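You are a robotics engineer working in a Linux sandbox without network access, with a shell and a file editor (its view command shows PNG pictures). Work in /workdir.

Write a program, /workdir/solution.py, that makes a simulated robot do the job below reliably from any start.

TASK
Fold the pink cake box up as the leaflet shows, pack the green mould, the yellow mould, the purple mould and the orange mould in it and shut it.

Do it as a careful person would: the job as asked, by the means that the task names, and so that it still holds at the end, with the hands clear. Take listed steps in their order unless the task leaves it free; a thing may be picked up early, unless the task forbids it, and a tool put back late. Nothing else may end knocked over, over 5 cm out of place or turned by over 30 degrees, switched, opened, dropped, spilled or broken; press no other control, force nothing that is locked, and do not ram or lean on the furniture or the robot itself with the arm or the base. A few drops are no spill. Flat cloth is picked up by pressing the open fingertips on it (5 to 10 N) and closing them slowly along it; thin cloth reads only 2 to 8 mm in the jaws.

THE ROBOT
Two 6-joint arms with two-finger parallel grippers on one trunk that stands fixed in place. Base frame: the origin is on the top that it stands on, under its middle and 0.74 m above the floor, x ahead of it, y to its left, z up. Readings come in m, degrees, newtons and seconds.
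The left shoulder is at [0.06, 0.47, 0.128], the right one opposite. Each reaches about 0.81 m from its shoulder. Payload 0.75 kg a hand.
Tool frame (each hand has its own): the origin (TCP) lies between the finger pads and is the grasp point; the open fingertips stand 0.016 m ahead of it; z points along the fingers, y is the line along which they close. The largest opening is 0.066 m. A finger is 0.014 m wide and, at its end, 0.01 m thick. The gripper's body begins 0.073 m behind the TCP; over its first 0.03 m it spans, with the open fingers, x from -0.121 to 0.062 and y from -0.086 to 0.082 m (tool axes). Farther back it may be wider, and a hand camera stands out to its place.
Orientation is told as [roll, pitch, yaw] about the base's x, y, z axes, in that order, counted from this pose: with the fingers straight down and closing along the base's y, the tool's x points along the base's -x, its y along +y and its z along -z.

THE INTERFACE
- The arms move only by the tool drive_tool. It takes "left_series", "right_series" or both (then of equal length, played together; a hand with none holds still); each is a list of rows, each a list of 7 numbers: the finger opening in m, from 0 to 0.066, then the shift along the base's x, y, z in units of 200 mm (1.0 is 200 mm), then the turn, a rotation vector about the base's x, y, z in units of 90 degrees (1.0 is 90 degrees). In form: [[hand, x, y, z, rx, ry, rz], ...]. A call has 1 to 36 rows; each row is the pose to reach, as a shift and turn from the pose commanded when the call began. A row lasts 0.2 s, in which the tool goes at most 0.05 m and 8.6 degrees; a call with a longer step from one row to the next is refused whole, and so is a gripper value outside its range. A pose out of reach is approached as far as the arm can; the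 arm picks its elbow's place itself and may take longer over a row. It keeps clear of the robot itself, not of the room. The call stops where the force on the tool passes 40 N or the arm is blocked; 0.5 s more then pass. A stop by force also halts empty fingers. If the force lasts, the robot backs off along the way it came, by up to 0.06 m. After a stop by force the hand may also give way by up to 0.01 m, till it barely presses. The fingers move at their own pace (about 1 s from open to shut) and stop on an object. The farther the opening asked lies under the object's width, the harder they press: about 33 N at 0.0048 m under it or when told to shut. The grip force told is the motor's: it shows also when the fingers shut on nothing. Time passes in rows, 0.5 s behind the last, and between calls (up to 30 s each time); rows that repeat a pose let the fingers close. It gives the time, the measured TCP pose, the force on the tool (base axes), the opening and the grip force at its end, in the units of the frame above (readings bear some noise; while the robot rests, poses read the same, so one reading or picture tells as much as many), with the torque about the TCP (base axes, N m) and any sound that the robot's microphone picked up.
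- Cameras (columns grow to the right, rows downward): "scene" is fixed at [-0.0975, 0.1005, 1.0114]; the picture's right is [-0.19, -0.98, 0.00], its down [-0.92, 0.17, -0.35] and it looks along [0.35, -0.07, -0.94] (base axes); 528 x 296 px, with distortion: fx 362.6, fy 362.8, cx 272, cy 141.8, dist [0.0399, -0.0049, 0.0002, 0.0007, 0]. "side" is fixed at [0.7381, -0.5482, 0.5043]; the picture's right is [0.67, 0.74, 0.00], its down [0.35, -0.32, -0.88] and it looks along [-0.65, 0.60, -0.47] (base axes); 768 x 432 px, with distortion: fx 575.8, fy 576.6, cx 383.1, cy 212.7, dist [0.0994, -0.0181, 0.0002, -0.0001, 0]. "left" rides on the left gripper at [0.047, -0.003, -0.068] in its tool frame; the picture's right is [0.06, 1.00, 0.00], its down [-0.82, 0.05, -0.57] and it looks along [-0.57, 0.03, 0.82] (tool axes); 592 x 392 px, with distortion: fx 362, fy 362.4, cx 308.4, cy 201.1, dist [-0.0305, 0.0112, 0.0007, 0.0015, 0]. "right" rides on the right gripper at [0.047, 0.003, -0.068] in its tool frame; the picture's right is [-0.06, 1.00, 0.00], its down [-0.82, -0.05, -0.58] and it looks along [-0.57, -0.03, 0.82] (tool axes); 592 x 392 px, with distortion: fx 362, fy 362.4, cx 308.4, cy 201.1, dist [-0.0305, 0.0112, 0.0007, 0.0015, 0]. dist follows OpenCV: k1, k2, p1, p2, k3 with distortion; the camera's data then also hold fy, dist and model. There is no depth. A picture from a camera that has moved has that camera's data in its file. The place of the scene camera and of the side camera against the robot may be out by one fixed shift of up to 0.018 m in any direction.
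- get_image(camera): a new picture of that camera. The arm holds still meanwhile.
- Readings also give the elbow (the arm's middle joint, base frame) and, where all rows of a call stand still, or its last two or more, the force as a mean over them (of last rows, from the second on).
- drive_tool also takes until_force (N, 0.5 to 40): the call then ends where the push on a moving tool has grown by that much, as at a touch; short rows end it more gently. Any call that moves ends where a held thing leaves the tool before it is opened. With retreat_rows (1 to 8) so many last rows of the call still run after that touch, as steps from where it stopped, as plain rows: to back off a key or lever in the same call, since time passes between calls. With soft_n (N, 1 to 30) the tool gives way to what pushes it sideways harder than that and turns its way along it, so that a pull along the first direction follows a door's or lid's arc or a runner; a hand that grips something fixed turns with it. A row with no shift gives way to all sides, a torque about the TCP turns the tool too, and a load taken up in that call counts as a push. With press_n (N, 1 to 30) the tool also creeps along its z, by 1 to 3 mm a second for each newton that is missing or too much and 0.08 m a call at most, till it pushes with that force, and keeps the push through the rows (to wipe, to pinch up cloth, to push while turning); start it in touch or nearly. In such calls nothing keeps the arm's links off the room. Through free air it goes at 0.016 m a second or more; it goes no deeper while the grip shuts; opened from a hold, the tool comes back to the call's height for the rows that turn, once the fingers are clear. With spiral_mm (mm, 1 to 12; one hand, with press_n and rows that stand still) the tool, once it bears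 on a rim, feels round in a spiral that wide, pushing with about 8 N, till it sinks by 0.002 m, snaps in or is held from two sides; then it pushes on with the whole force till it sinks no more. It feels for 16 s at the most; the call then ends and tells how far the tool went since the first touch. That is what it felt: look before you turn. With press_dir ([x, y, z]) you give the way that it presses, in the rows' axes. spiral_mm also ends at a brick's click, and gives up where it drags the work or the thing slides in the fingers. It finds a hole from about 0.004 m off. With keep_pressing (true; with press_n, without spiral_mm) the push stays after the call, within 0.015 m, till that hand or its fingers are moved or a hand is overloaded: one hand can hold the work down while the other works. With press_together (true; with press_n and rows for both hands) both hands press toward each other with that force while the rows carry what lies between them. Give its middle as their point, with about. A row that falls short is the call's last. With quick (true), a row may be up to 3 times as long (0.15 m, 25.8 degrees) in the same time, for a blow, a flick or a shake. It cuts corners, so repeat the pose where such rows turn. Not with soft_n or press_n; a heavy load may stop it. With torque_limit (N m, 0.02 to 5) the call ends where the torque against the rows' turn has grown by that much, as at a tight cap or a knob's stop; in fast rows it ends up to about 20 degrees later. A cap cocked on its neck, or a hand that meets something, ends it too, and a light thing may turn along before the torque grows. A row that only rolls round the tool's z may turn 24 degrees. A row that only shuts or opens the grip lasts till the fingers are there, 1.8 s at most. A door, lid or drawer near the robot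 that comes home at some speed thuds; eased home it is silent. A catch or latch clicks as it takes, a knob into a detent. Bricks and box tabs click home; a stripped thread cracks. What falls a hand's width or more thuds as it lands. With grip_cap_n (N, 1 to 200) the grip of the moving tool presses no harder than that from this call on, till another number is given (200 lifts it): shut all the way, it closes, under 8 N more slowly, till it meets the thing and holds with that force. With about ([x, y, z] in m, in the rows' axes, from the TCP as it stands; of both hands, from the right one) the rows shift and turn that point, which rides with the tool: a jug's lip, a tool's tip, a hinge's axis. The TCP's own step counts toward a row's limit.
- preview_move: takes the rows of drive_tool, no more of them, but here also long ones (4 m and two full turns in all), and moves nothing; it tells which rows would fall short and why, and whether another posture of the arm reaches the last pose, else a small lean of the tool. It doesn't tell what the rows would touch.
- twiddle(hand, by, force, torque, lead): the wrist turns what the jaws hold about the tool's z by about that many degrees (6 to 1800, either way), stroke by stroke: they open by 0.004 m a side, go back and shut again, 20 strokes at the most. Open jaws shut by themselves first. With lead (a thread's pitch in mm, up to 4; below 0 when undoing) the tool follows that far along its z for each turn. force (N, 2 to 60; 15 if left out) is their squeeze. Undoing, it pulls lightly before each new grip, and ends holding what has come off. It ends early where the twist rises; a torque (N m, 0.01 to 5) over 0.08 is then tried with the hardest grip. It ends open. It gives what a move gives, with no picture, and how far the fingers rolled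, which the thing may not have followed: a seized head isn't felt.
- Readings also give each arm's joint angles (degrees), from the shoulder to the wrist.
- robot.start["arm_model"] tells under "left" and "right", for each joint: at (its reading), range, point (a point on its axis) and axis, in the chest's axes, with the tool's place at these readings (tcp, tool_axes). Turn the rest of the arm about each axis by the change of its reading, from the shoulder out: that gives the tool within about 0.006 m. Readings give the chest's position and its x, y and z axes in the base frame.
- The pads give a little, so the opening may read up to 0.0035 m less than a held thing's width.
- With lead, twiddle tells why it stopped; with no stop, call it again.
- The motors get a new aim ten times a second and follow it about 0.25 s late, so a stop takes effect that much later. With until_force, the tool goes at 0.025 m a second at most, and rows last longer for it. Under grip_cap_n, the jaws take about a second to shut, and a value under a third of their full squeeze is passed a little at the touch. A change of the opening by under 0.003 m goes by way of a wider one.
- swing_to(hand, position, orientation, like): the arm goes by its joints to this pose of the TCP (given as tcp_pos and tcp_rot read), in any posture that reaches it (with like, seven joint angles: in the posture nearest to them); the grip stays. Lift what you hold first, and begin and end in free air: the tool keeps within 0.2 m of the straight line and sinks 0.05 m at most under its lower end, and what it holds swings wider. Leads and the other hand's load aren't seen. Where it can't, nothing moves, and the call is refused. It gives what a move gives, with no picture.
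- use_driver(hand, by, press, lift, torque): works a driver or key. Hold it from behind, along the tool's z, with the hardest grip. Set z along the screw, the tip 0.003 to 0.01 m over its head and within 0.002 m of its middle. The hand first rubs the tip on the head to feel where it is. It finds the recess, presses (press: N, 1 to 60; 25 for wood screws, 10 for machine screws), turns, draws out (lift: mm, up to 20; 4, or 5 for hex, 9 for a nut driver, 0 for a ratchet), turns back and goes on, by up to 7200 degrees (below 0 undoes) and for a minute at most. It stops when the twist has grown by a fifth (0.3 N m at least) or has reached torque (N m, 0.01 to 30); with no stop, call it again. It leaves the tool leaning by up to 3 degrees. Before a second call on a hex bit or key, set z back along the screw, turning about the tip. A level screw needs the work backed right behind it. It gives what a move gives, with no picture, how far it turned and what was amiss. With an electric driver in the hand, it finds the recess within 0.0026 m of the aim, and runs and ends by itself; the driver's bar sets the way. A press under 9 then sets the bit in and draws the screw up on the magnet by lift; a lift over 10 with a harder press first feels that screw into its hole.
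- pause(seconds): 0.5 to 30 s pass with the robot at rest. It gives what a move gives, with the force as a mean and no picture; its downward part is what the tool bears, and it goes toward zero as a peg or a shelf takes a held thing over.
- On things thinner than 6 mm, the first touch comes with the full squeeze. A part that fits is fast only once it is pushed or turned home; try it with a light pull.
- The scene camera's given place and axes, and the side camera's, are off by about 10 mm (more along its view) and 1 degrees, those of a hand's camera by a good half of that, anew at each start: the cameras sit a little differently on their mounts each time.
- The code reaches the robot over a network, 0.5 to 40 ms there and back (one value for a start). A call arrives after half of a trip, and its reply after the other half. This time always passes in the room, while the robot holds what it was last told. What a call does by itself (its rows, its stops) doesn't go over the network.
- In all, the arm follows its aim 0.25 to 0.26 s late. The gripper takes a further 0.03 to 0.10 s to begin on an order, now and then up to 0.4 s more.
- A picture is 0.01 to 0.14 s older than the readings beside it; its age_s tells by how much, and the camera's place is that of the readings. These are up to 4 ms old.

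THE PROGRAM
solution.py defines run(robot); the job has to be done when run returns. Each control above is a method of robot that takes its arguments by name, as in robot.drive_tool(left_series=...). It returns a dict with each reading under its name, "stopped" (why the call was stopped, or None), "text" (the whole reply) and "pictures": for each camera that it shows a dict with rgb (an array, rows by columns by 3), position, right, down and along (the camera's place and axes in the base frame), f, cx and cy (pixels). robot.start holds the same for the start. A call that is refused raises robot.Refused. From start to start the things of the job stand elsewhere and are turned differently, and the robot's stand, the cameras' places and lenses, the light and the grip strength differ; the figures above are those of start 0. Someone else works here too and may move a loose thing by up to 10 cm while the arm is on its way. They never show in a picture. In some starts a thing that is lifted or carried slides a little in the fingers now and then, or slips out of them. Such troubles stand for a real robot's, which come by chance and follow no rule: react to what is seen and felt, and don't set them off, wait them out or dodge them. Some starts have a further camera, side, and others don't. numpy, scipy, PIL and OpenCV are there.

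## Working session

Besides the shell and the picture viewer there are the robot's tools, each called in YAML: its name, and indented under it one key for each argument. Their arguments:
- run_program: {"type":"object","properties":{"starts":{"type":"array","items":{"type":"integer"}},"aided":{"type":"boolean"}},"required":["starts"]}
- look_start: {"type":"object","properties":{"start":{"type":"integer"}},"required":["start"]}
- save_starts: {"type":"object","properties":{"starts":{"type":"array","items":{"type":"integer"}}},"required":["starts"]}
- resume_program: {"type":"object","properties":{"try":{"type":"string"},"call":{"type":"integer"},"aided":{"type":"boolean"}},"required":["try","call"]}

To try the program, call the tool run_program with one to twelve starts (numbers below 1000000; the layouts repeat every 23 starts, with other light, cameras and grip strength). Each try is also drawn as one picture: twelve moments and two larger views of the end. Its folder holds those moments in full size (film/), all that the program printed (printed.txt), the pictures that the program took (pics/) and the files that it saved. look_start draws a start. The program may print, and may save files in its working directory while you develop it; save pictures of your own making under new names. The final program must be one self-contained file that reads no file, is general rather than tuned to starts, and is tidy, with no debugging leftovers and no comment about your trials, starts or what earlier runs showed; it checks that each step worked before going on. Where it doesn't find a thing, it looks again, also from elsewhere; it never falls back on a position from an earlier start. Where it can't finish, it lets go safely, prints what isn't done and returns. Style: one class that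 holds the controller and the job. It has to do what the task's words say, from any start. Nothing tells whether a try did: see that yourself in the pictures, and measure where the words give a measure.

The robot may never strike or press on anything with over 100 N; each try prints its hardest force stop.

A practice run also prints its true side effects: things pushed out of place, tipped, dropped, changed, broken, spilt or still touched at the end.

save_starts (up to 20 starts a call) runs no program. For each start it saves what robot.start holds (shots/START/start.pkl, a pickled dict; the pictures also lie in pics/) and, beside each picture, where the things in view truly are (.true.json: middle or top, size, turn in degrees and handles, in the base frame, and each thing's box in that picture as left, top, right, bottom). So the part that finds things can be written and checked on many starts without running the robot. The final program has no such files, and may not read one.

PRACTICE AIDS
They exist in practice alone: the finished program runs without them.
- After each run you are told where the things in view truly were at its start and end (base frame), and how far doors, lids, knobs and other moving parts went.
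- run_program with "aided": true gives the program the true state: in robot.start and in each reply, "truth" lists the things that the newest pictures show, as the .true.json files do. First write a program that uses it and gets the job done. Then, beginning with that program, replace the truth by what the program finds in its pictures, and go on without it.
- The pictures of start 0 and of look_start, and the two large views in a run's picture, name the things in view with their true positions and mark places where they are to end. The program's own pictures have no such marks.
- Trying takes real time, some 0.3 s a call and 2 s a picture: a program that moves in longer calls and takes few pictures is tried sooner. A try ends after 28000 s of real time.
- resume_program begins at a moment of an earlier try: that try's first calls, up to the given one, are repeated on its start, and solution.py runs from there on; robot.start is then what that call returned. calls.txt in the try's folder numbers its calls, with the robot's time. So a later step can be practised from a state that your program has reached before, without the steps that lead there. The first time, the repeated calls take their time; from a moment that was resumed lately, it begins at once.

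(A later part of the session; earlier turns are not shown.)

```bash
cd /workdir/dev; cat job.py; cat dbg.py
```

```text
ALL=list(PANELS)
class Job(Ctl):
    def yaw(s): return np.degrees(np.arctan2(s.B[1,0],s.B[0,0]))
    def drag(s,c,yaw,N=6):
        y0=s.yaw(); c0=s.c; W={}
        for k,h in sorted(HAND.items()):
            def make(x,y,t,roll):
                ps=[(c0+u*(c-c0)+Rz(y0+u*(yaw-y0))@np.array([x,k*y,3+10*sind(abs(t))])/1e3,Rz((y0+u*(yaw-y0))/2)@tilt(90*k,t,roll*k)) for u in np.linspace(0,1,7)]
                return [(ps[0][0]+[0,0,.015],ps[0][1],0),(*ps[0],0),(*ps[0],0,[0,0,-N])]+[(p,Q,0,.3*N*unit(p-o[0])-N*UP) for (p,Q),o in zip(ps[1:],ps)]+[(*ps[-1],0),(ps[-1][0]+[0,0,.02],ps[-1][1],0)]
            W[h]=make(*s.choose('drag',h,make,[(x,y,t,90) for x,y in((-15,130),(25,115)) for t in(15,5,25)],other=False))
        for h in SIDE:
            if s.clear(OTHER[h],s.ik(OTHER[h],*W[OTHER[h]][0][:2]),0)[0]<.01 and h==L: s.park(h)
        for h in(R,L): s.travel(h,W[h][0])
        s.go(**{h:W[h][1:3] for h in W},v=.04); s.say('down',L,R)
        s.go(**{h:W[h][3:-2] for h in W},v=.05); s.say('dragged',L,R); s.go(**{h:W[h][-2:] for h in W},v=.05)
        s.c=c; s.B=Rz(yaw)
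    def to_edge(s):
        yaw=np.interp(s.edge,[.26,.38],[20,0]); s.drag(np.array([s.edge-.016-(Rz(yaw)@[.0541,-.025,0])[0],-.13,0]),yaw); s.look('edge',('scene',L,R))
    def scoop(s,F,end,a,g,depth=20,**k):
        b=max(a,42); return F.wp(end*cosd(a)+1.5*sind(a)-depth*cosd(b),1.5+end*sind(a)-1.5*cosd(a)-depth*sind(b),b-90,g,1,**k)
    def front_wall(s,top=149,r=40):
        def make(lean,pinch):
            F=s.HG(54.1,-25,(1,0),side=-1,lean=lean)
            return [F.wp(74,14,-30,66,1),F.wp(66,-22,-35,66,1),F.wp(44,-22,-48,66,1)]+[s.scoop(F,56.5,a,g,lean=lean*min(1,(pinch-a)/30)) for a,g in((0,66),(16,60),(32,50),(42,34),(pinch-6,20),(pinch,12))]
        lean,pinch=s.choose('scoop',R,make,[(0,54),(15,60),(25,66),(35,70)],but=ALL,other=False); way=make(lean,pinch); F=s.HG(54.1,-25,(1,0),side=-1)
        s.chk('overbend',R,[F.on(r,a,3) for a in span(pinch,130,15)],but=ALL,other=False)
        s.travel(R,way[0]); s.hold(L,[(38,45,110,t,0) for t in(30,38,45)],P=16); s.do(R,way[1:4],v=.06); s.say('under',L,R)
        s.do(R,way[4:],v=.05); s.say('swept',R); s.do(R,[F.on(r,pinch,3,shut=True)],hold=2); s.say('pinched',R); s.ang['front']=pinch
        s.unhold(L); s.travel(L,(s.W(0,230,110),s.B@tilt(90,15,90),0))
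        s.do(R,[F.on(r,a,3,shut=True,f=3) for a in span(pinch,top,10)]); s.wait(12); s.say('top',R)
        s.do(R,[F.on(r,a,3,shut=True,f=2) for a in span(top,90,10)]); s.back(R,.04,.03); s.guess(front=88); s.look('front',('scene',L,R))
    def grab_front(s,h,P=8,a=89,y=50,sides=(-1,1),then=lambda w:[]):
        k=SIDE[h]
        def make(side,lean,y): F=s.HG(54.1,y*k,(1,0),side=side*k,lean=-lean*k); return [F.on(75,a,30),F.on(38,a,30),F.on(38,a,0),F.on(38,a,0,f=P)]
        way=make(*s.choose('grab',h,lambda *o:make(*o)[:2]+then(make(*o)[2]),[(j,*o) for j in sides for o in((20,y),(30,y+5),(38,y+10))],but=['inner+','inner-','top+','top-']))
        s.travel(h,way[0]); s.do(h,way[1:2]); s.do(h,way[2:3]); s.do(h,way[3:],hold=1); s.say('grabbed',h); s.ang['front']=a
    def back_wall(s,top=150,lag=30,z=22):
        def make(lean,pinch):
            F=s.HG(-54.1,-20,(-1,0),side=1,lean=lean)
            def on(a): b=a-lag*max(0,a-110)/(top-110); return F.wp(161*cosd(a)+22*cosd(b),1.5+161*sind(a)+22*sind(b),b-90,0,lean=pinch)
            return [F.wp(219,26,-48,66,1),F.wp(183,26,-48,66,1)]+[s.scoop(F,211,a,g,28,lean=lean+(pinch-lean)*(a-18)/32) for a,g in((18,66),(26,56),(35,40),(42,26),(50,14))]+[on(a) for a in(50,65,80,95,110,120,130,138,145,top)]
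        way=make(*s.choose('lid',R,make,[(a,b) for a in(-20,-32,-10) for b in(-20,-30,-40)],but=ALL,other=False))
        def tipped(w): return arc(*w[:2],s.W(0,229,0),s.B[:,0],-24)
        s.travel(R,way[0]); s.grab_front(L,P=2,sides=(1,),then=tipped); p,Q=s.aim(L); up=tipped((p,Q))
        s.do(L,up); s.say('tipped',L); s.do(R,way[1:2],v=.06); s.do(L,up[:1]+[(p,Q,0,-2*UP)]); s.back(L,.04,.03); s.say('rests',R)
        s.hold(L,[(10,150,90,t,0) for t in(35,28)],P=15,rise=.03); s.say('held',L); mark(s,'rests')
        s.do(R,way[2:7],v=.08); s.say('swept',R); s.do(R,way[7:8],hold=2); s.say('pinched',R); mark(s,'lid')
        s.do(R,way[8:12],v=.12); s.say('mid',R); s.do(R,way[12:],v=.12); s.say('top',R); s.guess(back=138,lid=15,tuck=-32); mark(s,'top')
        s.unhold(L); s.say('unheld',R); over=[(-6,60,90,t,0) for t in(20,30,12)]; o=s.choose('press',L,lambda *o:s.holdway(*o,z=z)[1:2],over,but=['lid','back','wing+']); press=s.holdway(*o,z=z,P=12)
        s.travel(L,(press[1][0]+.04*UP,*press[1][1:])); s.do(L,press[1:],v=.04); s.say('pressed',L,R); s.pic('side'); s.wait(12); s.do(L,[press[1],(press[1][0]+.04*UP,*press[1][1:])]); s.park(L)
        s.do(R,way[-2:9:-1],v=.15); s.back(R,.045,.03); s.guess(back=88,lid=0,tuck=-10); s.park(R); s.look('back',('scene','side',L,R))
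    def shift(s,h,c,yaw):
        p,Q=s.aim(h); f=s.F[h]; y0=s.yaw(); turn_=lambda u:Rz(u*(yaw-y0))
        s.do(h,[(p,Q,0,-2*UP)]+[(s.c+u*(c-s.c)+turn_(u)@(p-s.c),turn_(u)@Q,0,-2*UP) for u in(.25,.5,.75,1)]+[(None,None,0,f)]); s.c=np.array(c,float); s.B=Rz(yaw)
    def let_go(s,h):
        p,Q=s.aim(h); s.do(h,[(p,Q,0)]); s.back(h,.045,.03)
    def ear_way(s,name,k,az,lean,rho,top=160):
        j=1 if name=='fear' else -1; n=name+SG[k]; e0=s.ang.get(n,0)-14; way=[]; angs=[]
        for e in(e0,*span(e0,top,13),*span(top,66,24)):
            mix=lambda v:np.interp(e,[-40,0,50,100,150],np.resize(v,5)); Q=s.B@tilt(k*mix(az),mix(lean),180-k*mix(az))
            way.append((tangent(placed(s.c,s.B,{**s.ang,n:e}),n,(j*83,k*(105+mix(rho))),Q),Q,0)); angs.append({n:e})
        out=lambda w:(w[0]-.045*w[1][:,2],w[1],0)
        return [(way[0][0]+s.B@[-.008*(j<0),0,.045],*way[0][1:])]+way+[out(way[-1])],angs[:1]+angs+angs[-1:]
    def ear(s,name,k):
        h=HAND[k]; n=name+SG[k]
        options=[(a,t,34) for a,t in((0,12),(40,16),(55,24))] if name=='fear' else [((a,min(a-12,78),50,28,5),(t,max(t-3,42),42,36,34),(42,42,40,36,35)) for a,t in((84,49),(88,46),(90,53),(78,52),(98,42),(108,38))]
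        way,angs=s.ear_way(name,k,*s.choose(n,h,lambda *o:s.ear_way(name,k,*o)[0],options,but=[n],enough=(12,9),skip=3)); i=int(np.argmax([a[n] for a in angs]))+1
        s.travel(h,way[0]); s.do(h,way[1:i],v=.07); s.wait(3); s.say('ear over',h); s.do(h,way[i:],v=.1); s.ang[n]=88; s.say('ear free',h)
    def flap(s,th,ta,ia,d,off=1.5):
        """point on the outer face of the inner wall, d from its crease, and that wall's direction"""
        a=th+ta+ia; e=lambda x:np.array([cosd(x),sind(x)])
        return (*([0,1.5]+56.1*e(th)+6.8*e(th+ta)+d*e(a)+off*e(a-90)),a)
    def flap_up(s,k):
        h=HAND[k]; o=OTHER[h]; names=[n+SG[k] for n in('outer','top','inner')]
        def make(x,lean):
            F=s.HG(x,108.2*k,(0,k),side=k,lean=lean*k)
            def P(th,ta):
                r,z,a=s.flap(th,ta,ta,28); t=np.clip(a-100,-46,-10); return F.wp(r+10*cosd(t),z+10*sind(t),t,0)
            return [F.wp(135,44,-48,0),F.wp(86,44,-48,0)]+[P(a,.35*a) for a in span(22,90,10)]+[P(90,45),F.wp(20,85,-10,0),F.wp(65,90,-10,0),F.wp(70,125,-10,0)]
        way=make(*s.choose('flap',h,make,[(8,12),(8,20),(15,12)],but=names)); s.travel(h,way[0])
        p,Q=s.aim(o); f=s.F[o]; far,a=(110,15) if s.ang.get('outer'+SG[-k],0)>25 else (229,12); up=arc(p,Q,s.W(0,-k*far,0),s.B[:,0],k*a); s.chk('lift',o,up,but=ALL,other=False)
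        s.do(o,[(p,Q,0)]+up); s.say('lifted',o); s.do(h,way[1:2]); s.do(o,up[:-1][::-1]+[(p,Q,0),(p,Q,0,f*1.5)]); s.say('under',h,o)
        s.do(h,way[2:-3],v=.06); s.say('pushed',h,o); s.do(h,way[-3:],v=.12); s.do(o,[(p,Q,0,f)]); s.ang.update(zip(names,(45,32,10))); s.say('free',h)
    def roll(s,k):
        h=HAND[k]; names=[n+SG[k] for n in('outer','top','inner')]
        def make(x,lean):
            F=s.HG(x,108.2*k,(0,k),side=k,lean=lean*k)
            def P(th,ta): r,z,a=s.flap(th,ta,ta,28); return F.wp(r+10,z,0,64,-1)
            def D(a,t,out,ta=100,f=0): r,z,a=s.flap(90,ta,a-90-ta,47); return F.wp(r,z,t,min(64,(1.5+out-r)*cosd(t)+(58-z)*sind(t)),-1,f=f)
            return [F.wp(92,122,0,64,-1),F.wp(92,72,0,64,-1)]+[P(a,.35*a) for a in(70,80,90)]+[P(90,40),F.wp(-35,70,0,64,-1),F.wp(-52,66,0,64,-1),
                    D(190,0,14,f=1),D(205,0,8,f=2),D(220,3,3,f=2),D(235,6,0,f=2),D(245,10,0,85),D(255,11,0,72),D(270,11,0,70)]
        way=make(*s.choose('roll',h,make,[(4,12),(6,16),(8,20)],but=names,enough=(10,8),skip=3))
        s.travel(h,way[0]); s.do(h,way[1:8],v=.06); s.say('over',h); s.do(h,way[8:12],v=.03); s.wait(8); s.say('held',h); s.do(h,way[12:14],v=.03); s.say('down',h)
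        s.do(h,[(*way[14][:2],0)],hold=3); s.say('squeezed',h); mark(s,'squeezed'+SG[k])
        g=s.r[h+'_finger_gap']-.003; p=s.pose(h)[0]; Q=way[14][1]; s.do(h,[(p,Q,g,-3*UP)],hold=1)
        for i in range(3): s.do(h,[(p,Q,g+x*.0031,-3*UP) for x in np.linspace(i,i+1,9)[1:]]); s.say('ease',h)
        s.do(h,[(p,Q,.04)]); s.do(h,[(p-.06*Q[:,2],Q,.04)]); s.ang.update(zip(names,(90,80,100))); s.say('away')
    def nudge(s,k,to=88.5):
        h=HAND[k]; n='wing'+SG[k]; a0=min(s.ang['back'],to)-7
        def make(lean,fwd):
            Q=s.B@turn([0,1,0],fwd)@tilt(90*k,lean,0); way=[(tangent(placed(s.c,s.B,{**s.ang,'back':a}),n,(-184,k*122),Q),Q,0) for a in(a0,to,to-6)]
            return [(way[0][0]-.04*Q[:,2],Q,0)]+way+[(way[2][0]-.04*Q[:,2],Q,0)]
        way=make(*s.choose('nudge',h,make,[(20,0),(28,0),(35,0)],but=[n,'lid','tuck']))
        s.travel(h,way[0]); s.do(h,way[1:3],v=.05,hold=2); s.say('nudged',h); s.do(h,way[3:]); s.ang['back']=to
    def at(s,name,x,y,z=1.5,**ang):
        Q,t=placed(s.c,s.B,{**s.ang,**ang})[name]; return t+Q@[x,y,z]/1e3,Q
    def home(s,k):
        h=HAND[k]; Q=s.B@tilt(0,12,180); p=s.W(4,104.8*k,62); s.travel(h,(p+.02*UP,Q,0)); s.do(h,[(p,Q,0),(p,Q,0,-14*UP)],v=.04,hold=3); s.say('home',h); s.unhold(h); s.say('',h); s.park(h)
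    def grab_side(s,h,P=10):
        k=SIDE[h]
        def make(side,lean,x): F=s.HG(x,104.8*k,(0,k),side=side*k,lean=lean*k); return [F.on(75,90,34,w=-33*np.tan(np.radians(lean))*-k),F.on(42,90,34),F.on(42,90,0),F.on(42,90,0,f=P)]
        way=make(*s.choose('side',h,lambda *o:make(*o)[:2],[(1,25,12),(1,32,14),(1,25,20),(-1,32,14)],but=[n+SG[k] for n in('outer','top','inner','fear','bear')]))
        s.travel(h,way[0]); s.do(h,way[1:2]); s.do(h,way[2:3]); s.do(h,way[3:],hold=1); s.say('grabbed',h)
    def tuck(s,h,top=120,rest=10):
        k=SIDE[h]; t0=s.ang['tuck']
        def make(side,gam):
            def on(t,g,out=0): p,Q=s.at('tuck',-251,78*k,tuck=t); Q=Q@frame([sind(gam),-k*cosd(gam),0],[0,0,side*k]); return p-Q[:,2]*out,Q,g
            return [on(t0,.044,.04),on(t0,.044)]+[on(t,0) for t in(t0,*span(t0,top,12),*span(top,top*.63,15))]+[on(top*.63,.026),on(top*.63,.026,.045)]
        way=make(*s.choose('tuck',h,make,[(j,g) for g in(20,30,10) for j in(1,-1)],but=['tuck'])); i=3+len(span(t0,top,12))
        s.travel(h,way[0]); s.do(h,way[1:2]); s.do(h,way[2:3]); s.say('pinched',h); s.do(h,way[3:i],w=30); s.wait(rest); s.say('tuck over',h); s.pic('side'); s.say('',h); s.do(h,way[i:]); s.ang['tuck']=top*.63; s.say('tuck free',h)
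    def wing(s,k,top=148):
        h=HAND[k]; n='wing'+SG[k]; G=46*sind(top)+3
        def make(side,lean):
            def on(x,y,g=44): p,Q=s.at('lid',-170,k*(97+y),1.5+x-g/2); return p,Q@frame([cosd(lean),-k*sind(lean),0],[0,0,side*k]),g/1e3
            return [on(-26,75),on(-26,37),on(-12,37),on(5,35),on(18,26),on(26,14),on(31,2),on(32,-11),on(32,-40,40),on(G-1.5,-40,G),on(56,-40,64),on(56,30,64)]
        way=make(*s.choose(n,h,make,[(j,b) for b in(70,80,55) for j in(1,-1)],but=[n,'lid']))
        s.travel(h,way[0]); s.do(h,way[1:5],v=.06); s.say('wing 50',h); s.do(h,way[5:9],v=.06); s.say('wing in',h); s.do(h,way[9:10]); s.wait(5); s.say('wing over',h); s.do(h,way[10:]); s.ang[n]=90; s.say('wing free',h)
    def pack(s,m,i,h=L):
        goal=s.W(-14,44*i-66,3.5); s.moulds=[o for o in s.moulds if o is not m]; m=m-.0105*UP
        def rim(c,az,sway,lean): return c+Rz(az)@[.0175,0,.007+.006*sind(sway)],Rz(az)@turn([1,0,0],-sway)@tilt(0,lean,90)
        def put(*o):
            p,Q=rim(goal,s.yaw(),*o); way=[p+s.B@[.02,0,.08],p+s.B@[.008,0,.036],p+s.B@[.003,0,.015],p]; return [(x,Q,0) for x in way]+[(x,Q,.009) for x in way[::-1]]
        o=s.choose('put',h,put,[(w,21) for w in(0,10,20,28)],enough=(16,3),but=['base']); down=put(*o)
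        def get(az): p,Q=rim(m,az,*o); return [(p+Rz(az)@[.008,0,.045],Q,.02),(p,Q,.02),(p,Q,0),(p+.09*UP,Q,0)]
        way=get(*s.choose('get',h,get,[(a,) for a in(0,-30,30,-60,60,-90,90)],but=['mould'],skip=3)); s.travel(h,way[0]); s.do(h,way[1:2],v=.06); s.say('at',h); s.do(h,way[2:3]); s.say('gripped',h)
        s.do(h,way[3:]); s.pic(h); s.travel(h,down[0]); s.say('over',h); s.do(h,down[1:4],v=.06); s.say('down',h); s.pic(h); s.do(h,down[4:5]); s.do(h,down[5:]); s.pic(h); s.say('put',h)
        if not DRY: print(np.round([(o-s.c)@s.B*1e3 for o in s.tm]).tolist())
    def taco(s,lid,tuck,a,b,y,side,f=0):
        p,_=s.at('tuck',-215-a,y,0,lid=lid,tuck=tuck); q,_=s.at('lid',-215+b,y,0,lid=lid)
        return (p+q)/2,frame(np.cross(p-q,s.B[:,1])*-1,side*(p-q)),np.linalg.norm(p-q),-f*UP
    def shut(s,h):
        s.ang['back']=91.4; l0,t0=s.ang['lid'],s.ang['tuck']
        def make(y,side):
            y*=SIDE[h]; side*=SIDE[h]; T=lambda *a,f=0:s.taco(*a,y,side,f); Q=s.B@frame(-UP,[side,0,0])
            def D(lid,f): return s.at('lid',-178,y,0,lid=lid)[0]+s.B@[.033,0,0],Q,.066,-f*UP
            way=[T(l0,t0,24,16),T(l0,t0+10,24,18,f=3),T(12,92,26,22,f=4),T(25,100,30,28,f=4),T(38,105,35,35,f=3),T(50,110,38,38,f=3),T(58,112,37,38,f=3),T(66,110,32,38,f=3),D(74,5),D(82,5),D(89,5)]
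            return [(way[0][0]-.045*way[0][1][:,2],*way[0][1:])]+way
        way=make(*s.choose('shut',h,make,[(y,j) for y in(30,50) for j in(1,-1)],but=['lid','tuck']))
        s.travel(h,way[0]); s.do(h,way[1:3],v=.04); s.say('on corner',h)
        for i in range(3,12): s.do(h,way[i:i+1],v=.05); s.pic('side'); s.say(str(i),h)
        s.wait(12); s.pic('side'); s.say('held',h); p,Q=s.aim(h); s.do(h,[(p,Q,.066),(p+.05*UP,Q,.066)],v=.03); s.pic('side'); s.say('free',h); s.wait(10); s.look('shut',('scene','side'))
    def spot(s,y,yaw=0): return np.array([min(.27,s.edge-.062-.06*sind(abs(yaw))),y,0]),yaw
    def swap(s,h,y=72):
        s.let_go(OTHER[h]); s.park(OTHER[h]); s.grab_front(h,y=y)
NAMES={'front':'front wall','back':'back wall','lid':'lid','tuck':'tuck flap'}
for k,n in(('+','right '),('-','left ')): NAMES.update({'fear'+k:n+'front ear','bear'+k:n+'back ear','outer'+k:n+'outer wall','top'+k:n+'wall top','inner'+k:n+'inner wall','wing'+k:n+'lid wing'})
EDGE=[.348,.35,.354,.366,.352,.384,.3,.412,.314,.422,.336,.378,.266,.372,.358,.362,.38,.368,.416,.42,.362,.338,.356]
class Dbg(Job):
    quiet=(); tr=None; seen=(); nlog=0; shown={}
    def take(s,r):
        if 'time' in r: s.r=r
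        if s.tr is None: s.tr={}
        if r.get('truth'):
            s.seen=[]; s.tm=[np.array(t['centre']) for t in r['truth'] if t['name']=='mould']
            for t in r['truth']:
                if t['name']=='pink cake box': s.bt=t
                for k,n in NAMES.items():
                    if t['name']=='pink cake box '+n: s.tr[k]=t['now']; s.seen.append(k)
        if r.get('stopped'): print('  STOP',r['stopped'][:85])
        for l in r.get('text','').splitlines():
            if any(w in l for w in('click','thud','sound','crack','out of reach')): print('  NOTE',l[:220].replace('approached as far as the arm can',''))
        return r
    def say(s,tag,*hs):
        if DRY: return
        o=f'{tag} t={s.r["time"]:.0f}'
        for h in hs: o+=f' {h[0].upper()}e{np.round((s.pose(h)[0]-s.aim(h)[0])*1e3,1)} F{np.round(s.r[h+"_wrist_force"])} g{s.r[h+"_finger_gap"]*1e3:.1f}'
        ch=[k for k in s.seen if abs(s.tr[k]-s.shown.get(k,0))>.9]; s.shown={**s.shown,**{k:s.tr[k] for k in ch}}
        print(o,'| box %.0f %.0f y%.0f t%.0f'%(*np.array(s.bt['centre'][:2])*1e3,s.bt['yaw']-90,s.bt['tilt']),' '.join(f'{k}={s.tr[k]:.1f}' for k in ch))
    def look(s,tag='',cams=('scene',)):
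        if DRY and hasattr(s,'c'): return
        log=dict(tag=tag,r={k:v for k,v in s.r.items() if k not in('pictures','truth')},pics={},truth={},ang=dict(s.ang),off=s.off); seen=set()
        for c in sorted(cams):
            r=s.take(s.rb.get_image(camera=c)); log['pics'][c]=r['pictures'][c]; log['truth'][c]=r.get('truth'); seen|=set(s.seen)
        s.seen=sorted(seen); s.c=np.array([*s.bt['centre'][:2],0]); s.B=Rz(s.bt['yaw']-90); s.ang.update({k:s.tr[k] for k in seen}); log['tr']=dict(s.tr); log['bt']=s.bt
        if not DRY: s.nlog+=1; pickle.dump(log,open(f'look{s.nlog:02d}.pkl','wb')); s.say('look '+tag)
def cal11(s):
    s.off={'right':np.radians([2.2,.25,.03,-3.5,-1.21,-.52]),'left':np.radians([1.85,-.84,-.29,-1.8,-2.37,.17])}
    s.off['right'][1:3]+=np.radians([-.04*4.8+.1,-.12*3.3-.1]); s.off['left'][1:3]+=np.radians([.09*7+.1,.06*3.4-.1]); s.init()
class Count:
    def __init__(s,rb): s.rb=rb; s.n=0; s.start=rb.start; s.Refused=rb.Refused
    def __getattr__(s,k):
        def f(**a): s.n+=1; return getattr(s.rb,k)(**a)
        return f
def mark(s,name):
    if not DRY: pickle.dump({k:v for k,v in s.__dict__.items() if k not in('rb','A','r')}|{'n':s.rb.n},open(name+'.pkl','wb')); print('MARK',name,s.rb.n)
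def begin(robot,run=None,name=None,start=11):
    if DRY: start=robot.start_no
    s=Dbg(Count(robot),pickle.load(open(f'/workdir/shots/{start}/start.pkl','rb')) if run else None); s.edge=EDGE[start%23]
    if DRY and not run: s.init()
    else: cal11(s)
    if name:
        d=pickle.load(open(f'/workdir/runs/{run}_start{start}/{name}.pkl','rb')); s.rb.n=d.pop('n'); s.__dict__.update(d)
        if DRY: s.cmd={h:None for h in SIDE}
    else: s.look('start'); s.moulds=s.tm
    return s
```

```bash
cd /workdir/dev; cat edge.py; cat vis.py; cat dry.py; cat lay.py; cat fitk.py; ls; cat e.py; ls /workdir/runs | tail -20
```

```text
from vis import *
from scipy.ndimage import map_coordinates
half=[(100.5,0),(103.5,7.3),(110.5,10.5),(110.5,105),(108.3,105)]
mid=[(107,130),(93,154),(61.5,154),(57.7,150.5),(57.7,105),(54,105),(55.6,112),(55.6,164.5),(51.5,164.5),(49,226.5),(39,226.5),(37.5,229.3),(19.5,229.3),(18,226.5)]
half+=mid+[(-x,y) for x,y in mid[::-1]]
half+=[(-108.3,105),(-110.5,105),(-110.5,97),(-113,97),(-113.7,104),(-117,112),(-123,119.5),(-136,130),(-157,143),(-191,143),(-209,97.5),(-215,97.5),(-215,93),(-247,93),(-256,90.5),(-262.5,84),(-265,75),(-265,0)]
half=np.array(half)/1000; OUT=np.r_[half,half[-2:0:-1]*[1,-1]]
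def samples(poly,step=.003,minlen=.008):
    P=[];N=[];I=[]
    for i,(a,b) in enumerate(zip(poly,np.roll(poly,-1,0))):
        L=np.linalg.norm(b-a)
        if L<minlen: continue
        d=(b-a)/L
        for s in np.arange(.002,L-.0015,step): P.append(a+d*s);N.append([d[1],-d[0]]);I.append(i)
    return np.array(P),np.array(N),np.array(I)
SP,SN,SI=samples(OUT)
for sx in(1,-1):
    for sy in(1,-1):
        a,b,c=samples(np.array([(17,99),(17,103.7),(40,103.7),(40,99)])/1000,.002,.004)
        SP=np.r_[SP,a*[sx,sy]];SN=np.r_[SN,b*[sx,sy]];SI=np.r_[SI,c+1000]
def pinkness(rgb):
    f=rgb.astype(np.float32); return cv2.GaussianBlur(f[...,0]-f[...,1],(0,0),.6)
def dark(rgb): return cv2.dilate((cv2.morphologyEx((rgb.max(-1)<85).astype(np.uint8),cv2.MORPH_OPEN,np.ones((11,11)))),np.ones((11,11)))>0
def find(f,m,uv,n,w):
    s=np.arange(-w-2,w+2.01,.5); G=uv[:,None]+n[:,None]*s[None,:,None]
    v=map_coordinates(f,[G[...,1],G[...,0]],order=1,cval=np.nan); bad=map_coordinates(m.astype(np.float32),[G[...,1],G[...,0]],order=1,cval=1)>0
    g=v[:,:-4]-v[:,4:]; g[np.isnan(g)|bad[:,2:-2]]=0; g*=np.exp(-.5*(s[2:-2]/(1.5*w))**2)
    k=np.clip(g.argmax(1),1,g.shape[1]-2); i=np.arange(len(k)); a,b,c=g[i,k-1],g[i,k],g[i,k+1]
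    off=s[2:-2][k]+.25*(a-c)/np.minimum(a-2*b+c,-1e-6)
    return off,(b>14)&(a>0)&(c>0)&(np.abs(off)<w)
def refine(pic,c,B,R,t,ws=(14,8,5,3,3),prior=(.05,.02)):
    f=pinkness(pic['rgb']);m=dark(pic['rgb']);P=np.c_[SP,np.full(len(SP),.003)]@B.T+c;N=np.c_[SN,np.zeros(len(SN))]@B.T
    for w in ws:
        uv=proj(pic,P,R,t); T=np.cross([0,0,1],N); tg=proj(pic,P+T*1e-3,R,t)-uv; n=np.c_[tg[:,1],-tg[:,0]]; n/=np.linalg.norm(n,axis=1)[:,None]+1e-9
        n*=np.sign(((proj(pic,P+N*1e-3,R,t)-uv)*n).sum(1))[:,None]
        off,ok=find(f,m,uv,n,w); ok&=((P-t)@R[:,2]>.02); tgt=(uv+n*off[:,None])[ok]; n=n[ok]
        if ok.sum()<20: return R,t,9,0,None,None
        for it in range(6):
            fun=lambda x:((proj(pic,P[ok],rv(x[:3])@R,t+x[3:])-tgt)*n).sum(1)
            r=fun(np.zeros(6)); J=np.stack([(fun(e*1e-5)-r)/1e-5 for e in np.eye(6)],1)
            W=1/(1+(r/max(.4,w/4*.7**it))**2); H=J.T@(J*W[:,None])
            x=-np.linalg.solve(H+np.diag([1/.01**2]*3+[1/.003**2]*3)*(1 if w>3 else .01),J.T@(W*r)); R=rv(x[:3])@R;t=t+x[3:]
    return R,t,np.median(np.abs(r)),ok.sum(),H,(ok,r)
if __name__=='__main__':
    old=pickle.load(open('al.pkl','rb'));k=0;out=[];res={}
    for run in('006_start9','006_start11'):
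        d=pickle.load(open(f'../runs/{run}/log.pkl','rb')); L=d['log']; c,B=truepose([l['truth'] for l in L])
        for i,l in enumerate(L):
            x=old[k][2];k+=1;p=l['pic']
            R,t,e,n,H,rr=refine(p,c,B,rv(x[:3])@camR(p),p['position']+x[3:],ws=(8,5,3,3,3))
            out.append(dict(run=run,h=l['h'],R=R,t=t,e=e,n=n,H=H,r=l['r'],Rc=camR(p),tc=p['position'],cmd=(l['p'],l['R'])))
            if rr:
                for s,v in zip(SI[rr[0]],rr[1]): res.setdefault(s,[]).append(v)
    pickle.dump(out,open('poses.pkl','wb'))
    np.set_printoptions(precision=1,suppress=True,linewidth=200)
    for o in out[::4]:
        h=o['h'];r=o['r'];Rt=rpy2R(r[h+'_tcp_rot']);pt=np.array(r[h+'_tcp_pos'])
        dR=o['R']@o['Rc'].T; tip=o['t']+dR@(pt-o['tc'])
        print(h[0],o['n'],'%.2f'%o['e'],'rot',np.degrees(logR(dR)),'tool',np.degrees(Rt.T@logR(dR)),'tcp',(tip-pt)*1e3,'sag',(pt-o['cmd'][0])*1e3,np.array(r[h+'_joint angles'])[J6].round(0))
    print({int(k):round(float(np.median(v)),1) for k,v in sorted(res.items()) if abs(np.median(v))>.25})
from kin import *
def camR(pic): return Rot.from_matrix(np.c_[pic['right'],pic['down'],pic['along']]).as_matrix()
def proj(pic,P,R=None,t=None):
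    R=camR(pic) if R is None else R; t=np.asarray(pic['position']) if t is None else t
    X=(np.asarray(P)-t)@R; z=np.maximum(X[...,2],1e-4); x=X[...,0]/z; y=X[...,1]/z
    k1,k2,p1,p2,k3=pic['dist']; r=np.minimum(x*x+y*y,2.5); f=1+k1*r+k2*r*r+k3*r**3
    return np.stack([pic['f']*(x*f+2*p1*x*y+p2*(r+2*x*x))+pic['cx'],pic['fy']*(y*f+p1*(r+2*y*y)+2*p2*x*y)+pic['cy']],-1)
PIV={'back wall':(-.0541,0),'front wall':(.0541,0),'left back ear':(-.0826,-.105),'right back ear':(-.0826,.105),'left front ear':(.0826,-.105),'right front ear':(.0826,.105),
'left inner wall':(0,-.1711),'right inner wall':(0,.1711),'left outer wall':(0,-.1082),'right outer wall':(0,.1082),'left wall top':(0,-.1643),'right wall top':(0,.1643)}
def truepose(truths):
    A=[];B=[]
    for tr in truths:
        for t in tr:
            n=t['name'][14:]
            if n in PIV: A.append(PIV[n]);B.append(t['pivot'][:2])
            if t['name']=='pink cake box': A.append((0,0));B.append(t['centre'][:2])
    U=np.unique(np.c_[A,B],axis=0);A=U[:,:2];B=U[:,2:]
    a=A-A.mean(0);b=B-B.mean(0); th=np.arctan2((a[:,0]*b[:,1]-a[:,1]*b[:,0]).sum(),(a*b).sum())
    R=Rz(np.degrees(th)); return np.r_[B.mean(0)-R[:2,:2]@A.mean(0),0],R
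def rect(pic,c,B,R=None,t=None,res=0.0005,z=0.003,xr=(-.28,.13),yr=(-.25,.25)):
    X,Y=np.meshgrid(np.arange(*xr,res),np.arange(*yr,res),indexing='ij')
    P=np.stack([X,Y,np.full_like(X,z)],-1)@B.T+c
    uv=proj(pic,P,R,t).astype(np.float32)
    return cv2.remap(pic['rgb'],uv[...,0],uv[...,1],cv2.INTER_CUBIC)
"""kinematic dry run of solution.py: perfect robot, constant truth"""
import sys,pickle,json,runpy,numpy as np
from lay import things
from kin import Kin,R2rpy,rpy2R,rv,logR,J6
class Robot:
    class Refused(Exception): pass
    def __init__(s,n=11,angles={}):
        d=pickle.load(open(f'/workdir/shots/{n}/start.pkl','rb')); s.start=d; s.t=0; s.n=0; s.start_no=n
        tr=list({t['name']+str(t.get('centre')):t for t in things(n)}.values())
        b=[t for t in tr if t['name']=='pink cake box']
        d['truth']=b+[dict(name='pink cake box '+k,now=v) for k,v in angles.items()]+[t for t in tr if t['name']=='mould']
        s.K={h:Kin(d,h) for h in('left','right')}; s.q={h:s.K[h].q0.copy() for h in s.K}; s.g={h:.066 for h in s.K}; s.c={h:s.K[h].fk(s.q[h]) for h in s.K}
    def reply(s):
        r=dict(s.start); r.pop('truth'); r['time']=round(s.t,1); r['stopped']=None; s.n+=1
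        for h in s.K:
            p,R=s.K[h].fk(s.q[h]); r[h+'_tcp_pos']=p; r[h+'_tcp_rot']=R2rpy(R); r[h+'_joint angles']=np.insert(np.degrees(s.q[h]),2,0).tolist(); r[h+'_finger_gap']=s.g[h]
        return r
    def swing_to(s,hand,position,orientation,like):
        s.q[hand],e=s.K[hand].ik(np.array(position),rpy2R(orientation),np.radians(np.array(like)[J6])); s.c[hand]=(np.array(position),rpy2R(orientation)); s.t+=2.5; return s.reply()
    def drive_tool(s,**k):
        for h in s.K:
            p0,R0_=s.c[h]; a=np.zeros(7)
            for row in k.get(h+'_series',[]):
                row=np.array(row); p=p0+row[1:4]*.2; R=rv(row[4:]*np.pi/2)@R0_
                if np.linalg.norm(p-s.c[h][0])>.05*(3 if k.get("quick") else 1) or np.degrees(np.linalg.norm(logR(R@s.c[h][1].T)))>8.6*(3 if k.get("quick") else 1): print('!! REFUSED step',h,s.t)
                s.q[h],e=s.K[h].ik(p,R,s.q[h]); s.c[h]=(p,R); s.g[h]=row[0]
        s.t+=.5+.2*len(k.get('left_series') or k['right_series']); return s.reply()
    def get_image(s,camera): return {'pictures':{camera:s.start['pictures'][camera]},'truth':s.start['truth']}
    def pause(s,seconds): s.t+=seconds; return s.reply()
if __name__=='__main__':
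    for n in map(int,sys.argv[1:] or [11]):
        print('== start',n); rb=Robot(n); runpy.run_path('/workdir/solution.py')['run'](rb); print(round(rb.t),'s',rb.n,'calls')
from geo import *
import json
np.set_printoptions(precision=3,suppress=True,linewidth=200)
from vis import rect as rectify
def things(n):
    out=[]
    for c in('scene','side','left','right'):
        try: tr=json.load(open(f'/workdir/shots/{n}/pics/000_{c}.true.json'))
        except FileNotFoundError: continue
        out+=tr if isinstance(tr,list) else tr['things']
    return out
if __name__=='__main__':
  P=np.vstack([np.array(v[3])[i]+t*(np.roll(v[3],-1,0)[i]-np.array(v[3])[i]) for v in PANELS.values() for i in range(len(v[3])) for t in(0,.25,.5,.75)])/1e3
  for n in range(23):
    tr=things(n); b=[t for t in tr if t['name']=='pink cake box'][0]; M=np.unique([t['centre'] for t in tr if t['name']=='mould'],axis=0); w=([t for t in tr if 'board' in t['name']]+[dict(centre=M.mean(0),yaw=np.degrees(np.arctan2(*(M[0]-M.mean(0))[1::-1]))+45)])[0]
    d=pickle.load(open(f'/workdir/shots/{n}/start.pkl','rb')); p=d['pictures']['scene']
    im=rectify(p,np.zeros(3),np.eye(3),res=.002,z=0,xr=(.25,.5),yr=(-.55,.55)).astype(float); g=np.median(im[...,2]/im[...,0].clip(1),1); g=g[:-2]-g[2:]; xe=.25+.002*(g.argmax()+1)
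    c0=np.array(b['centre'][:2]); y0=b['yaw']-90; Wb=Rz(w['yaw'])[:2,:2]
    def cl(c,y):
        X=c+P@Rz(y)[:2,:2].T; D=np.abs((X-w['centre'][:2])@Wb)-.085
        return np.where(D.max(1)<0,D.max(1),np.linalg.norm(np.maximum(D,0),axis=1)).min(),np.linalg.norm(X-[.06,-.47],axis=1).min(),X[:,0].min(),(c+np.array([[-.015,.13],[-.015,-.13]])@Rz(y)[:2,:2].T)[:,0].max()-xe
    c1=np.array([xe-.07,-.125]); C=np.array([cl(c0+t*(c1-c0),y0*(1-t)) for t in np.linspace(0,1,21)])
    print(n,'edge %.3f'%xe,c0,'%4.0f'%y0,'board',np.array(w['centre'][:2]),'%2.0f'%(w['yaw']%90),'| board',C[0,0].round(3),C[:,0].min().round(3),C[-1,0].round(3),'foot',C[:,1].min().round(3),'xmin',C[0,2].round(3),C[:,2].min().round(3),'press',C[:,3].max().round(3))
from edge import *
from scipy.optimize import least_squares
np.set_printoptions(precision=2,suppress=True,linewidth=200)
out=pickle.load(open('poses.pkl','rb'))
def grav(K,q):
    p,R,P,A=K.fk(q,True)
    ms=[(1,.79,P[1]+.74*(P[2]-P[1])),(2,.32,P[2]+.53*(P[3]-P[2])),(3,.41,.5*(P[3]+P[4])),(4,.115,P[4]+.047*R[:,2]),(5,.6,p+R@[-.028,0,-.095])]
    return np.array([sum(A[j]@np.cross(c-P[j],[0,0,-9.81*m]) for k,m,c in ms if k>=j) for j in range(6)])
for run in('006_start9','006_start11'):
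  st=pickle.load(open(f'../runs/{run}/log.pkl','rb'))['start']
  for h in('right','left'):
    K=Kin(st,h); O=[o for o in out if o['run']==run and o['h']==h and o['n']>120 and o['e']<.45]
    rows=[]
    for o in O:
        r=o['r'];q=np.radians(np.array(r[h+'_joint angles'])[J6]); p,R,P,A=K.fk(q,True); tau=grav(K,q)
        y=np.r_[logR(o['R']@o['Rc'].T),o['t']-o['tc']]
        Jq=np.r_[A.T,np.cross(A,o['tc']-P).T]; Jc=np.block([[R,np.zeros((3,3))],[np.zeros((3,3)),R]])
        C=np.linalg.inv(o['H'])*1.0**2+np.diag([.002**2]*3+[.0005**2]*3); W=np.linalg.cholesky(np.linalg.inv(C)).T
        qc,_=K.ik(*o['cmd'],q)
        rows.append((y,Jq,Jc,tau,W,q,qc,p-np.array(r[h+'_tcp_pos']),o['tc']-p))
    print(run,h,len(O),'fk err mm',np.abs([r[7] for r in rows]).max(0)*1e3)
    for name in('off','off+flex','off+flex+lash','off+flex+lash+cyc'):
        Ms=[];sg=[]
        for y,Jq,Jc,tau,W,q,qc,_,_ in rows:
            M=[Jq,Jc];sg=[.03]*6+[.02]*3+[.008]*3
            if 'flex' in name: M.append(Jq*tau); sg+=[.03]*6
            if 'lash' in name: M.append(Jq*np.tanh(tau/.03)); sg+=[.01]*6
            if 'cyc' in name: M+=[Jq*np.sin(q),Jq*np.cos(q)]; sg+=[.01]*12
            Ms.append(np.hstack(M))
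        A=np.vstack([r[4]@M for r,M in zip(rows,Ms)]+[np.diag(1/np.array(sg))]); b=np.r_[np.concatenate([r[4]@r[0] for r in rows]),np.zeros(len(sg))]
        x=np.linalg.lstsq(A,b,rcond=None)[0]; E=np.array([r[0]-M@x for r,M in zip(rows,Ms)])
        Et=np.array([e[3:]+np.cross(e[:3],-r[8]) for e,r in zip(E,rows)])
        print(' ',name,'chi %.2f'%np.sqrt(np.mean((A@x-b)**2)),'rot',np.degrees(E[:,:3].std(0)),'tcp',Et.std(0)*1e3)
        if name in('off+flex',): print('     off',np.degrees(x[:6]),'cam',np.degrees(x[6:9]),x[9:12]*1e3,'rest',np.degrees(x[12:]))
    D=np.degrees([r[5]-r[6] for r in rows]); T=np.array([r[3] for r in rows])
    print('   q-qc mean',D.mean(0),'std',D.std(0),'tau mean',T.mean(0),'slope',np.array([np.polyfit(T[:,j],D[:,j],1)[0] for j in range(1,6)]))
al.pkl
core.py
dbg.py
dry.py
e.py
e2.py
edge.py
exp1.py
fitk.py
geo.py
job.py
kin.py
latch_ok.py
lay.py
mk.sh
mos.npy
mosaic.py
old
poses.pkl
probe.py
showmos.py
tedge.py
vis.py
def run(robot):
    V=('scene','side')
    if DRY:
        s=begin(robot); s.c,yaw=s.spot(0.02); s.B=Rz(0); s.guess(front=89,back=89,lid=0,tuck=-10,fearP=90,fearM=90,bearP=90,bearM=90,outerP=90,outerM=90,topP=80,topM=80,innerP=100,innerM=100); s.park(L); s.park(R)
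    else:
        s=begin(robot,'056','roll+'); s.shift(R,*s.spot(.02)); s.let_go(R); s.park(R)
    for k in(-1,1):
        s.hold(HAND[k],[(0,105.5*k,90*k,0,0)],P=14,z=61) if 0 else s.home(k)
    s.look('held',V); mark(s,'home')
    for i,m in enumerate(list(s.moulds)): s.pack(m,i)
    s.park(L); s.look('packed',V); mark(s,'packed')
041_start11
042_start11
043_start11
044_start11
045_start11
046_start11
047_start11
048_start11
049_start11
050_start11
051_start11
052_start11
053_start11
054_start11
055_start11
056_start11
057_start11
058_start11
059_start11
060_start11
```

```bash
cd /workdir; python3 - <<'E'
import pickle,numpy as np
st=pickle.load(open('shots/11/start.pkl','rb'))
for k,v in st.items():
    if k=='pictures':
        for c,p in v.items(): print(c,{a:b for a,b in p.items() if a!='rgb'})
    else: print(k,str(v)[:1500])
E
cat shots/11/pics/*scene*.true.json | head -c 2500; ls shots/11/pics; cat tmp/mm.py
```

```text
stopped None
text time: 0.0
left_tcp_pos: [0.3262, 0.3552, 0.2379]
left_tcp_rot: [0.5, 0.9, -0.1]
left_wrist_force: [-0.6, -0.7, -0.8]
left_ft_torque: [-0.04, 0.02, -0.01]
left_finger_gap: 0.0661
left_finger_force: 0.0
left_joint angles: [23.4, -12.4, 0.0, 101.6, -0.1, 91.9, 23.2]
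left_elbow: [0.0534, 0.4708, 0.4343]
right_tcp_pos: [0.3948, -0.4695, 0.2023]
right_tcp_rot: [0.0, 1.1, -0.2]
right_wrist_force: [0.4, -0.2, -0.3]
right_ft_torque: [0.01, 0.02, -0.03]
right_finger_gap: 0.0657
right_finger_force: 0.0
right_joint angles: [0.1, -3.7, 0.0, 99.3, 0.1, 85.5, 0.2]
right_elbow: [0.1006, -0.4731, 0.4318]
chest position: [-0.0, -0.0001, 0.1281]
chest axes: [[1.0, 0.0, 0.0], [0.0, 1.0, 0.0], [0.0, 0.0, 1.0]]
time 0.0
left_tcp_pos [0.3262, 0.3552, 0.2379]
left_tcp_rot [0.5, 0.9, -0.1]
left_wrist_force [-0.6, -0.7, -0.8]
left_ft_torque [-0.04, 0.02, -0.01]
left_finger_gap 0.0661
left_finger_force 0.0
left_joint angles [23.4, -12.4, 0.0, 101.6, -0.1, 91.9, 23.2]
left_elbow [0.0534, 0.4708, 0.4343]
right_tcp_pos [0.3948, -0.4695, 0.2023]
right_tcp_rot [0.0, 1.1, -0.2]
right_wrist_force [0.4, -0.2, -0.3]
right_ft_torque [0.01, 0.02, -0.03]
right_finger_gap 0.0657
right_finger_force 0.0
right_joint angles [0.1, -3.7, 0.0, 99.3, 0.1, 85.5, 0.2]
right_elbow [0.1006, -0.4731, 0.4318]
chest position [-0.0, -0.0001, 0.1281]
chest axes [[1.0, 0.0, 0.0], [0.0, 1.0, 0.0], [0.0, 0.0, 1.0]]
scene {'position': array([ 0.4849, -0.0017,  1.0121]), 'right': array([0.0811, 0.9967, 0.    ]), 'down': array([ 0.9427, -0.0767, -0.3248]), 'along': array([-0.3237,  0.0263, -0.9458]), 'f': 371.6, 'cx': 272.0, 'cy': 141.8, 'fy': 371.8, 'dist': array([ 0.0399, -0.0049,  0.0002,  0.0007,  0.    ]), 'model': 'radial', 'age_s': 0.081}
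right {'position': array([ 0.3492, -0.4665,  0.2714]), 'right': array([0.0643, 0.9979, 0.    ]), 'down': array([ 0.8268, -0.0533,  0.56  ]), 'along': array([ 0.5588, -0.036 , -0.8284]), 'f': 362.0, 'cx': 308.4, 'cy': 201.1, 'fy': 362.4, 'dist': array([-0.0305,  0.0112,  0.0007,  0.0015,  0.    ]), 'model': 'radial', 'age_s': 0.043}
left {'position': array([0.2806, 0.3516, 0.3073]), 'right': array([-0.0571,  0.9983,  0.0098]), 'down': array([0.8257, 0.0417, 0.5625]), 'along': array([ 0.5611,  0.0402, -0.8268]), 'f': 362.0, 'cx': 308.4, 'cy': 201.1, 'fy': 362.4, 'dist': array([-0.0305,  0.0112,  0.0007,  0.0015,  0.    ]), 'model': 'radial', 'age_s': 0.031}
side {'position': array([ 0.4725, -0.8609,  0.4064]), 'right': array([0.9336, 0.3582, 0.    ]), 'down': array([ 0.1336, -0.3481, -0.9279]), 'along': array([-0.3324,  0.8663, -0.3728]), 'f': 575.8, 'cx': 383.1, 'cy': 212.7, 'fy': 576.6, 'dist': array([ 0.0994, -0.0181,  0.0002, -0.0001,  0.    ]), 'model': 'radial', 'age_s': 0.055}
arm_model {'left': {'at': [23.36, -12.39, 0.0, 101.64, -0.06, 91.85, 23.22], 'range': [[-175.0, 175.0], [-104.0, 70.0], [0.0, 0.0], [2.0, 178.0], [-175.0, 175.0], [-105.0, 126.0], [-175.0, 175.0]], 'point': [[0.06, 0.47, -0.048], [0.06, 0.47, 0.0], [0.06, 0.47, 0.0], [0.0543, 0.4725, 0.3058], [0.2379, 0.3932, 0.3084], [0.3297, 0.3535, 0.3098], [0.3279, 0.3544, 0.205]], 'axis': [[0.0, 0.0, -1.0], [0.3966, 0.918, 0.0], [0.0, 0.0, 0.0], [0.3966, 0.918, 0.0], [-0.9179, 0.3965, -0.0131], [0.3966, 0.918, 0.0011], [0.0172, -0.0087, 0.9998]], 'slides': [False, False, False, False, False, False, False], 'tcp': [0.3263, 0.3552, 0.11], 'tool_axes': [[-0.9999, 0.0017, 0.0164], [0.0018, 1.0, 0.0086], [-0.0164, 0.0087, -0.9998]]}, 'right': {'at': [0.06, -3.69, 0.0, 99.3, 0.05, 85.53, 0.2], 'range': [[-175.0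, 175.0], [-104.0, 70.0], [0.0, 0.0], [2.0, 178.0], [-175.0, 175.0], [-105.0, 126.0], [-175.0, 175.0]], 'point': [[0.06, -0.47, -0.048], [0.06, -0.47, 0.0], [0.06, -0.47, 0.0], [0.1001, -0.47, 0.3032], [0.2992, -0.4698, 0.2837], [0.3987, -0.4697, 0.2739], [0.3966, -0.4696, 0.1692]], 'axis': [[0.0, 0.0, 1.0], [-0.001, 1.0, 0.0], [0.0, 0.0, 0.0], [-0.001, 1.0, 0.0], [0.9952, 0.001, -0.0978], [-0.0009, 1.0, 0.0009], [-0.02, 0.0009, -0.9998]], 'slides': [False, False, False, False, False, False, False], 'tcp': [0.3948, -0.4695, 0.0742], 'tool_axes': [[-0.9998, 0.0034, 0.0192], [0.0034, 1.0, 0.0008], [-0.0192, 0.0009, -0.9998]]}}
{"time_s": 0.0, "things": [{"name": "pink cake box", "centre": [0.222, -0.118, 0.002], "size": [0.216, 0.108, 0.003], "yaw": 89.0, "tilt": 0, "foot_top_z": [0.0, 0.003], "box": [184, 159, 264, 202]}, {"name": "mould", "centre": [0.07, 0.339, 0.02], "size": [0.043, 0.043, 0.021], "yaw": -129.0, "tilt": 0, "foot_top_z": [0.01, 0.031], "box": [374, 108, 389, 122]}, {"name": "pink cake box inside", "top": [0.218, -0.118, 0.003], "size": [0.172, 0.081], "yaw": 89.0}, {"name": "mould", "centre": [0.017, 0.274, 0.02], "size": [0.043, 0.043, 0.021], "yaw": -122.0, "tilt": 0, "foot_top_z": [0.01, 0.031], "box": [349, 93, 364, 107]}, {"name": "mould", "centre": [0.135, 0.286, 0.02], "size": [0.043, 0.043, 0.021], "yaw": -115.0, "tilt": 0, "foot_top_z": [0.01, 0.031], "box": [359, 130, 374, 145]}, {"name": "mould", "centre": [0.083, 0.221, 0.02], "size": [0.043, 0.043, 0.021], "yaw": -108.0, "tilt": 0, "foot_top_z": [0.01, 0.031], "box": [332, 114, 349, 129]}, {"name": "pink cake box left inner wall", "centre": [0.218, -0.317, 0.002], "handles": [[0.217, -0.337, 0.002]], "moves": "turns", "axis": [-1.0, 0.02, 0.0], "pivot": [0.218, -0.289, 0.002], "now": 0.0, "shut_open":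 [90.0, 0.0], "box": [139, 165, 162, 202]}, {"name": "pink cake box left front ear", "centre": [0.3, -0.248, 0.002], "handles": [[0.296, -0.267, 0.002]], "moves": "turns", "axis": [-1.0, 0.02, 0.0], "pivot": [0.302, -0.225, 0.002], "now": -0.0, "shut_open": [90.0, 0.0], "box": [165, 202, 185, 222]}, {"name": "pink cake box left wall top", "centre": [0.218, -0.286, 0.002], "moves": "turns", "axis": [-1.0, 0.02, 0.0], "pivot": [0.219, -0.283, 0.002], "now": 0.0, "shut_open": [90.0, 0.0], "box": [160, 165, 164, 202]}, {"name": "pink cake box left outer wall", "centre": [0.219, -0.255, 0.002], "moves": "turns", "axis": [-1.0, 0.02, 0.0], "pivot": [0.22, -0.227, 0.002], "now": -0.0, "shut_open": [90.0, 0.0], "box": [162, 163, 185, 203]}, {"name": "small white board", "centre": [0.076, 0.28, 0.005], "size": [0.17, 0.17, 0.01], "yaw": -129.0, "tilt": 0, "foot_top_z": [0.0, 0.01], "box": [319, 85, 399, 160]}, {"name": "pink cake box right inner wall", "centre": [0.226, 0.08, 0.002], "handles": [[0.226, 0.1, 0.002]], "moves": "turns", "axis": [1.0, -0.02, 0.0], "pivot": [0.225, 0.053, 0.002], "now": 0.0, "shut_open": [90.0, 0.0], "box": [284, 159, 306, 196]}, {"name": "pink cake box left back ear", "centre": [0.139, -0.245, 0.002], "handles": [[0.142, -0.264, 0.002]], "moves": "turns", "axis": [-1.0, 0.02, 0.000_left.json
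000_left.png
000_left.true.json
000_right.json
000_right.png
000_right.true.json
000_scene.json
000_scene.png
000_scene.true.json
000_side.json
000_side.png
000_side.true.json
import sys,cv2,numpy as np,os
# usage: mm.py out ncol width files...
out,nc,w=sys.argv[1],int(sys.argv[2]),int(sys.argv[3])
ims=[]
for f in sys.argv[4:]:
    im=cv2.imread(f); h=int(im.shape[0]*w/im.shape[1])
    im=cv2.resize(im,(w,h),interpolation=cv2.INTER_AREA if w<im.shape[1] else cv2.INTER_CUBIC)
    cv2.putText(im,os.path.basename(f)[:-4],(4,14),0,0.5,(0,255,255),1)
    ims.append(im)
H=max(i.shape[0] for i in ims)
ims=[np.pad(i,((0,H-i.shape[0]),(0,0),(0,0))) for i in ims]
while len(ims)%nc: ims.append(np.zeros_like(ims[0]))
cv2.imwrite(out,np.vstack([np.hstack(ims[i:i+nc]) for i in range(0,len(ims),nc)]))
```

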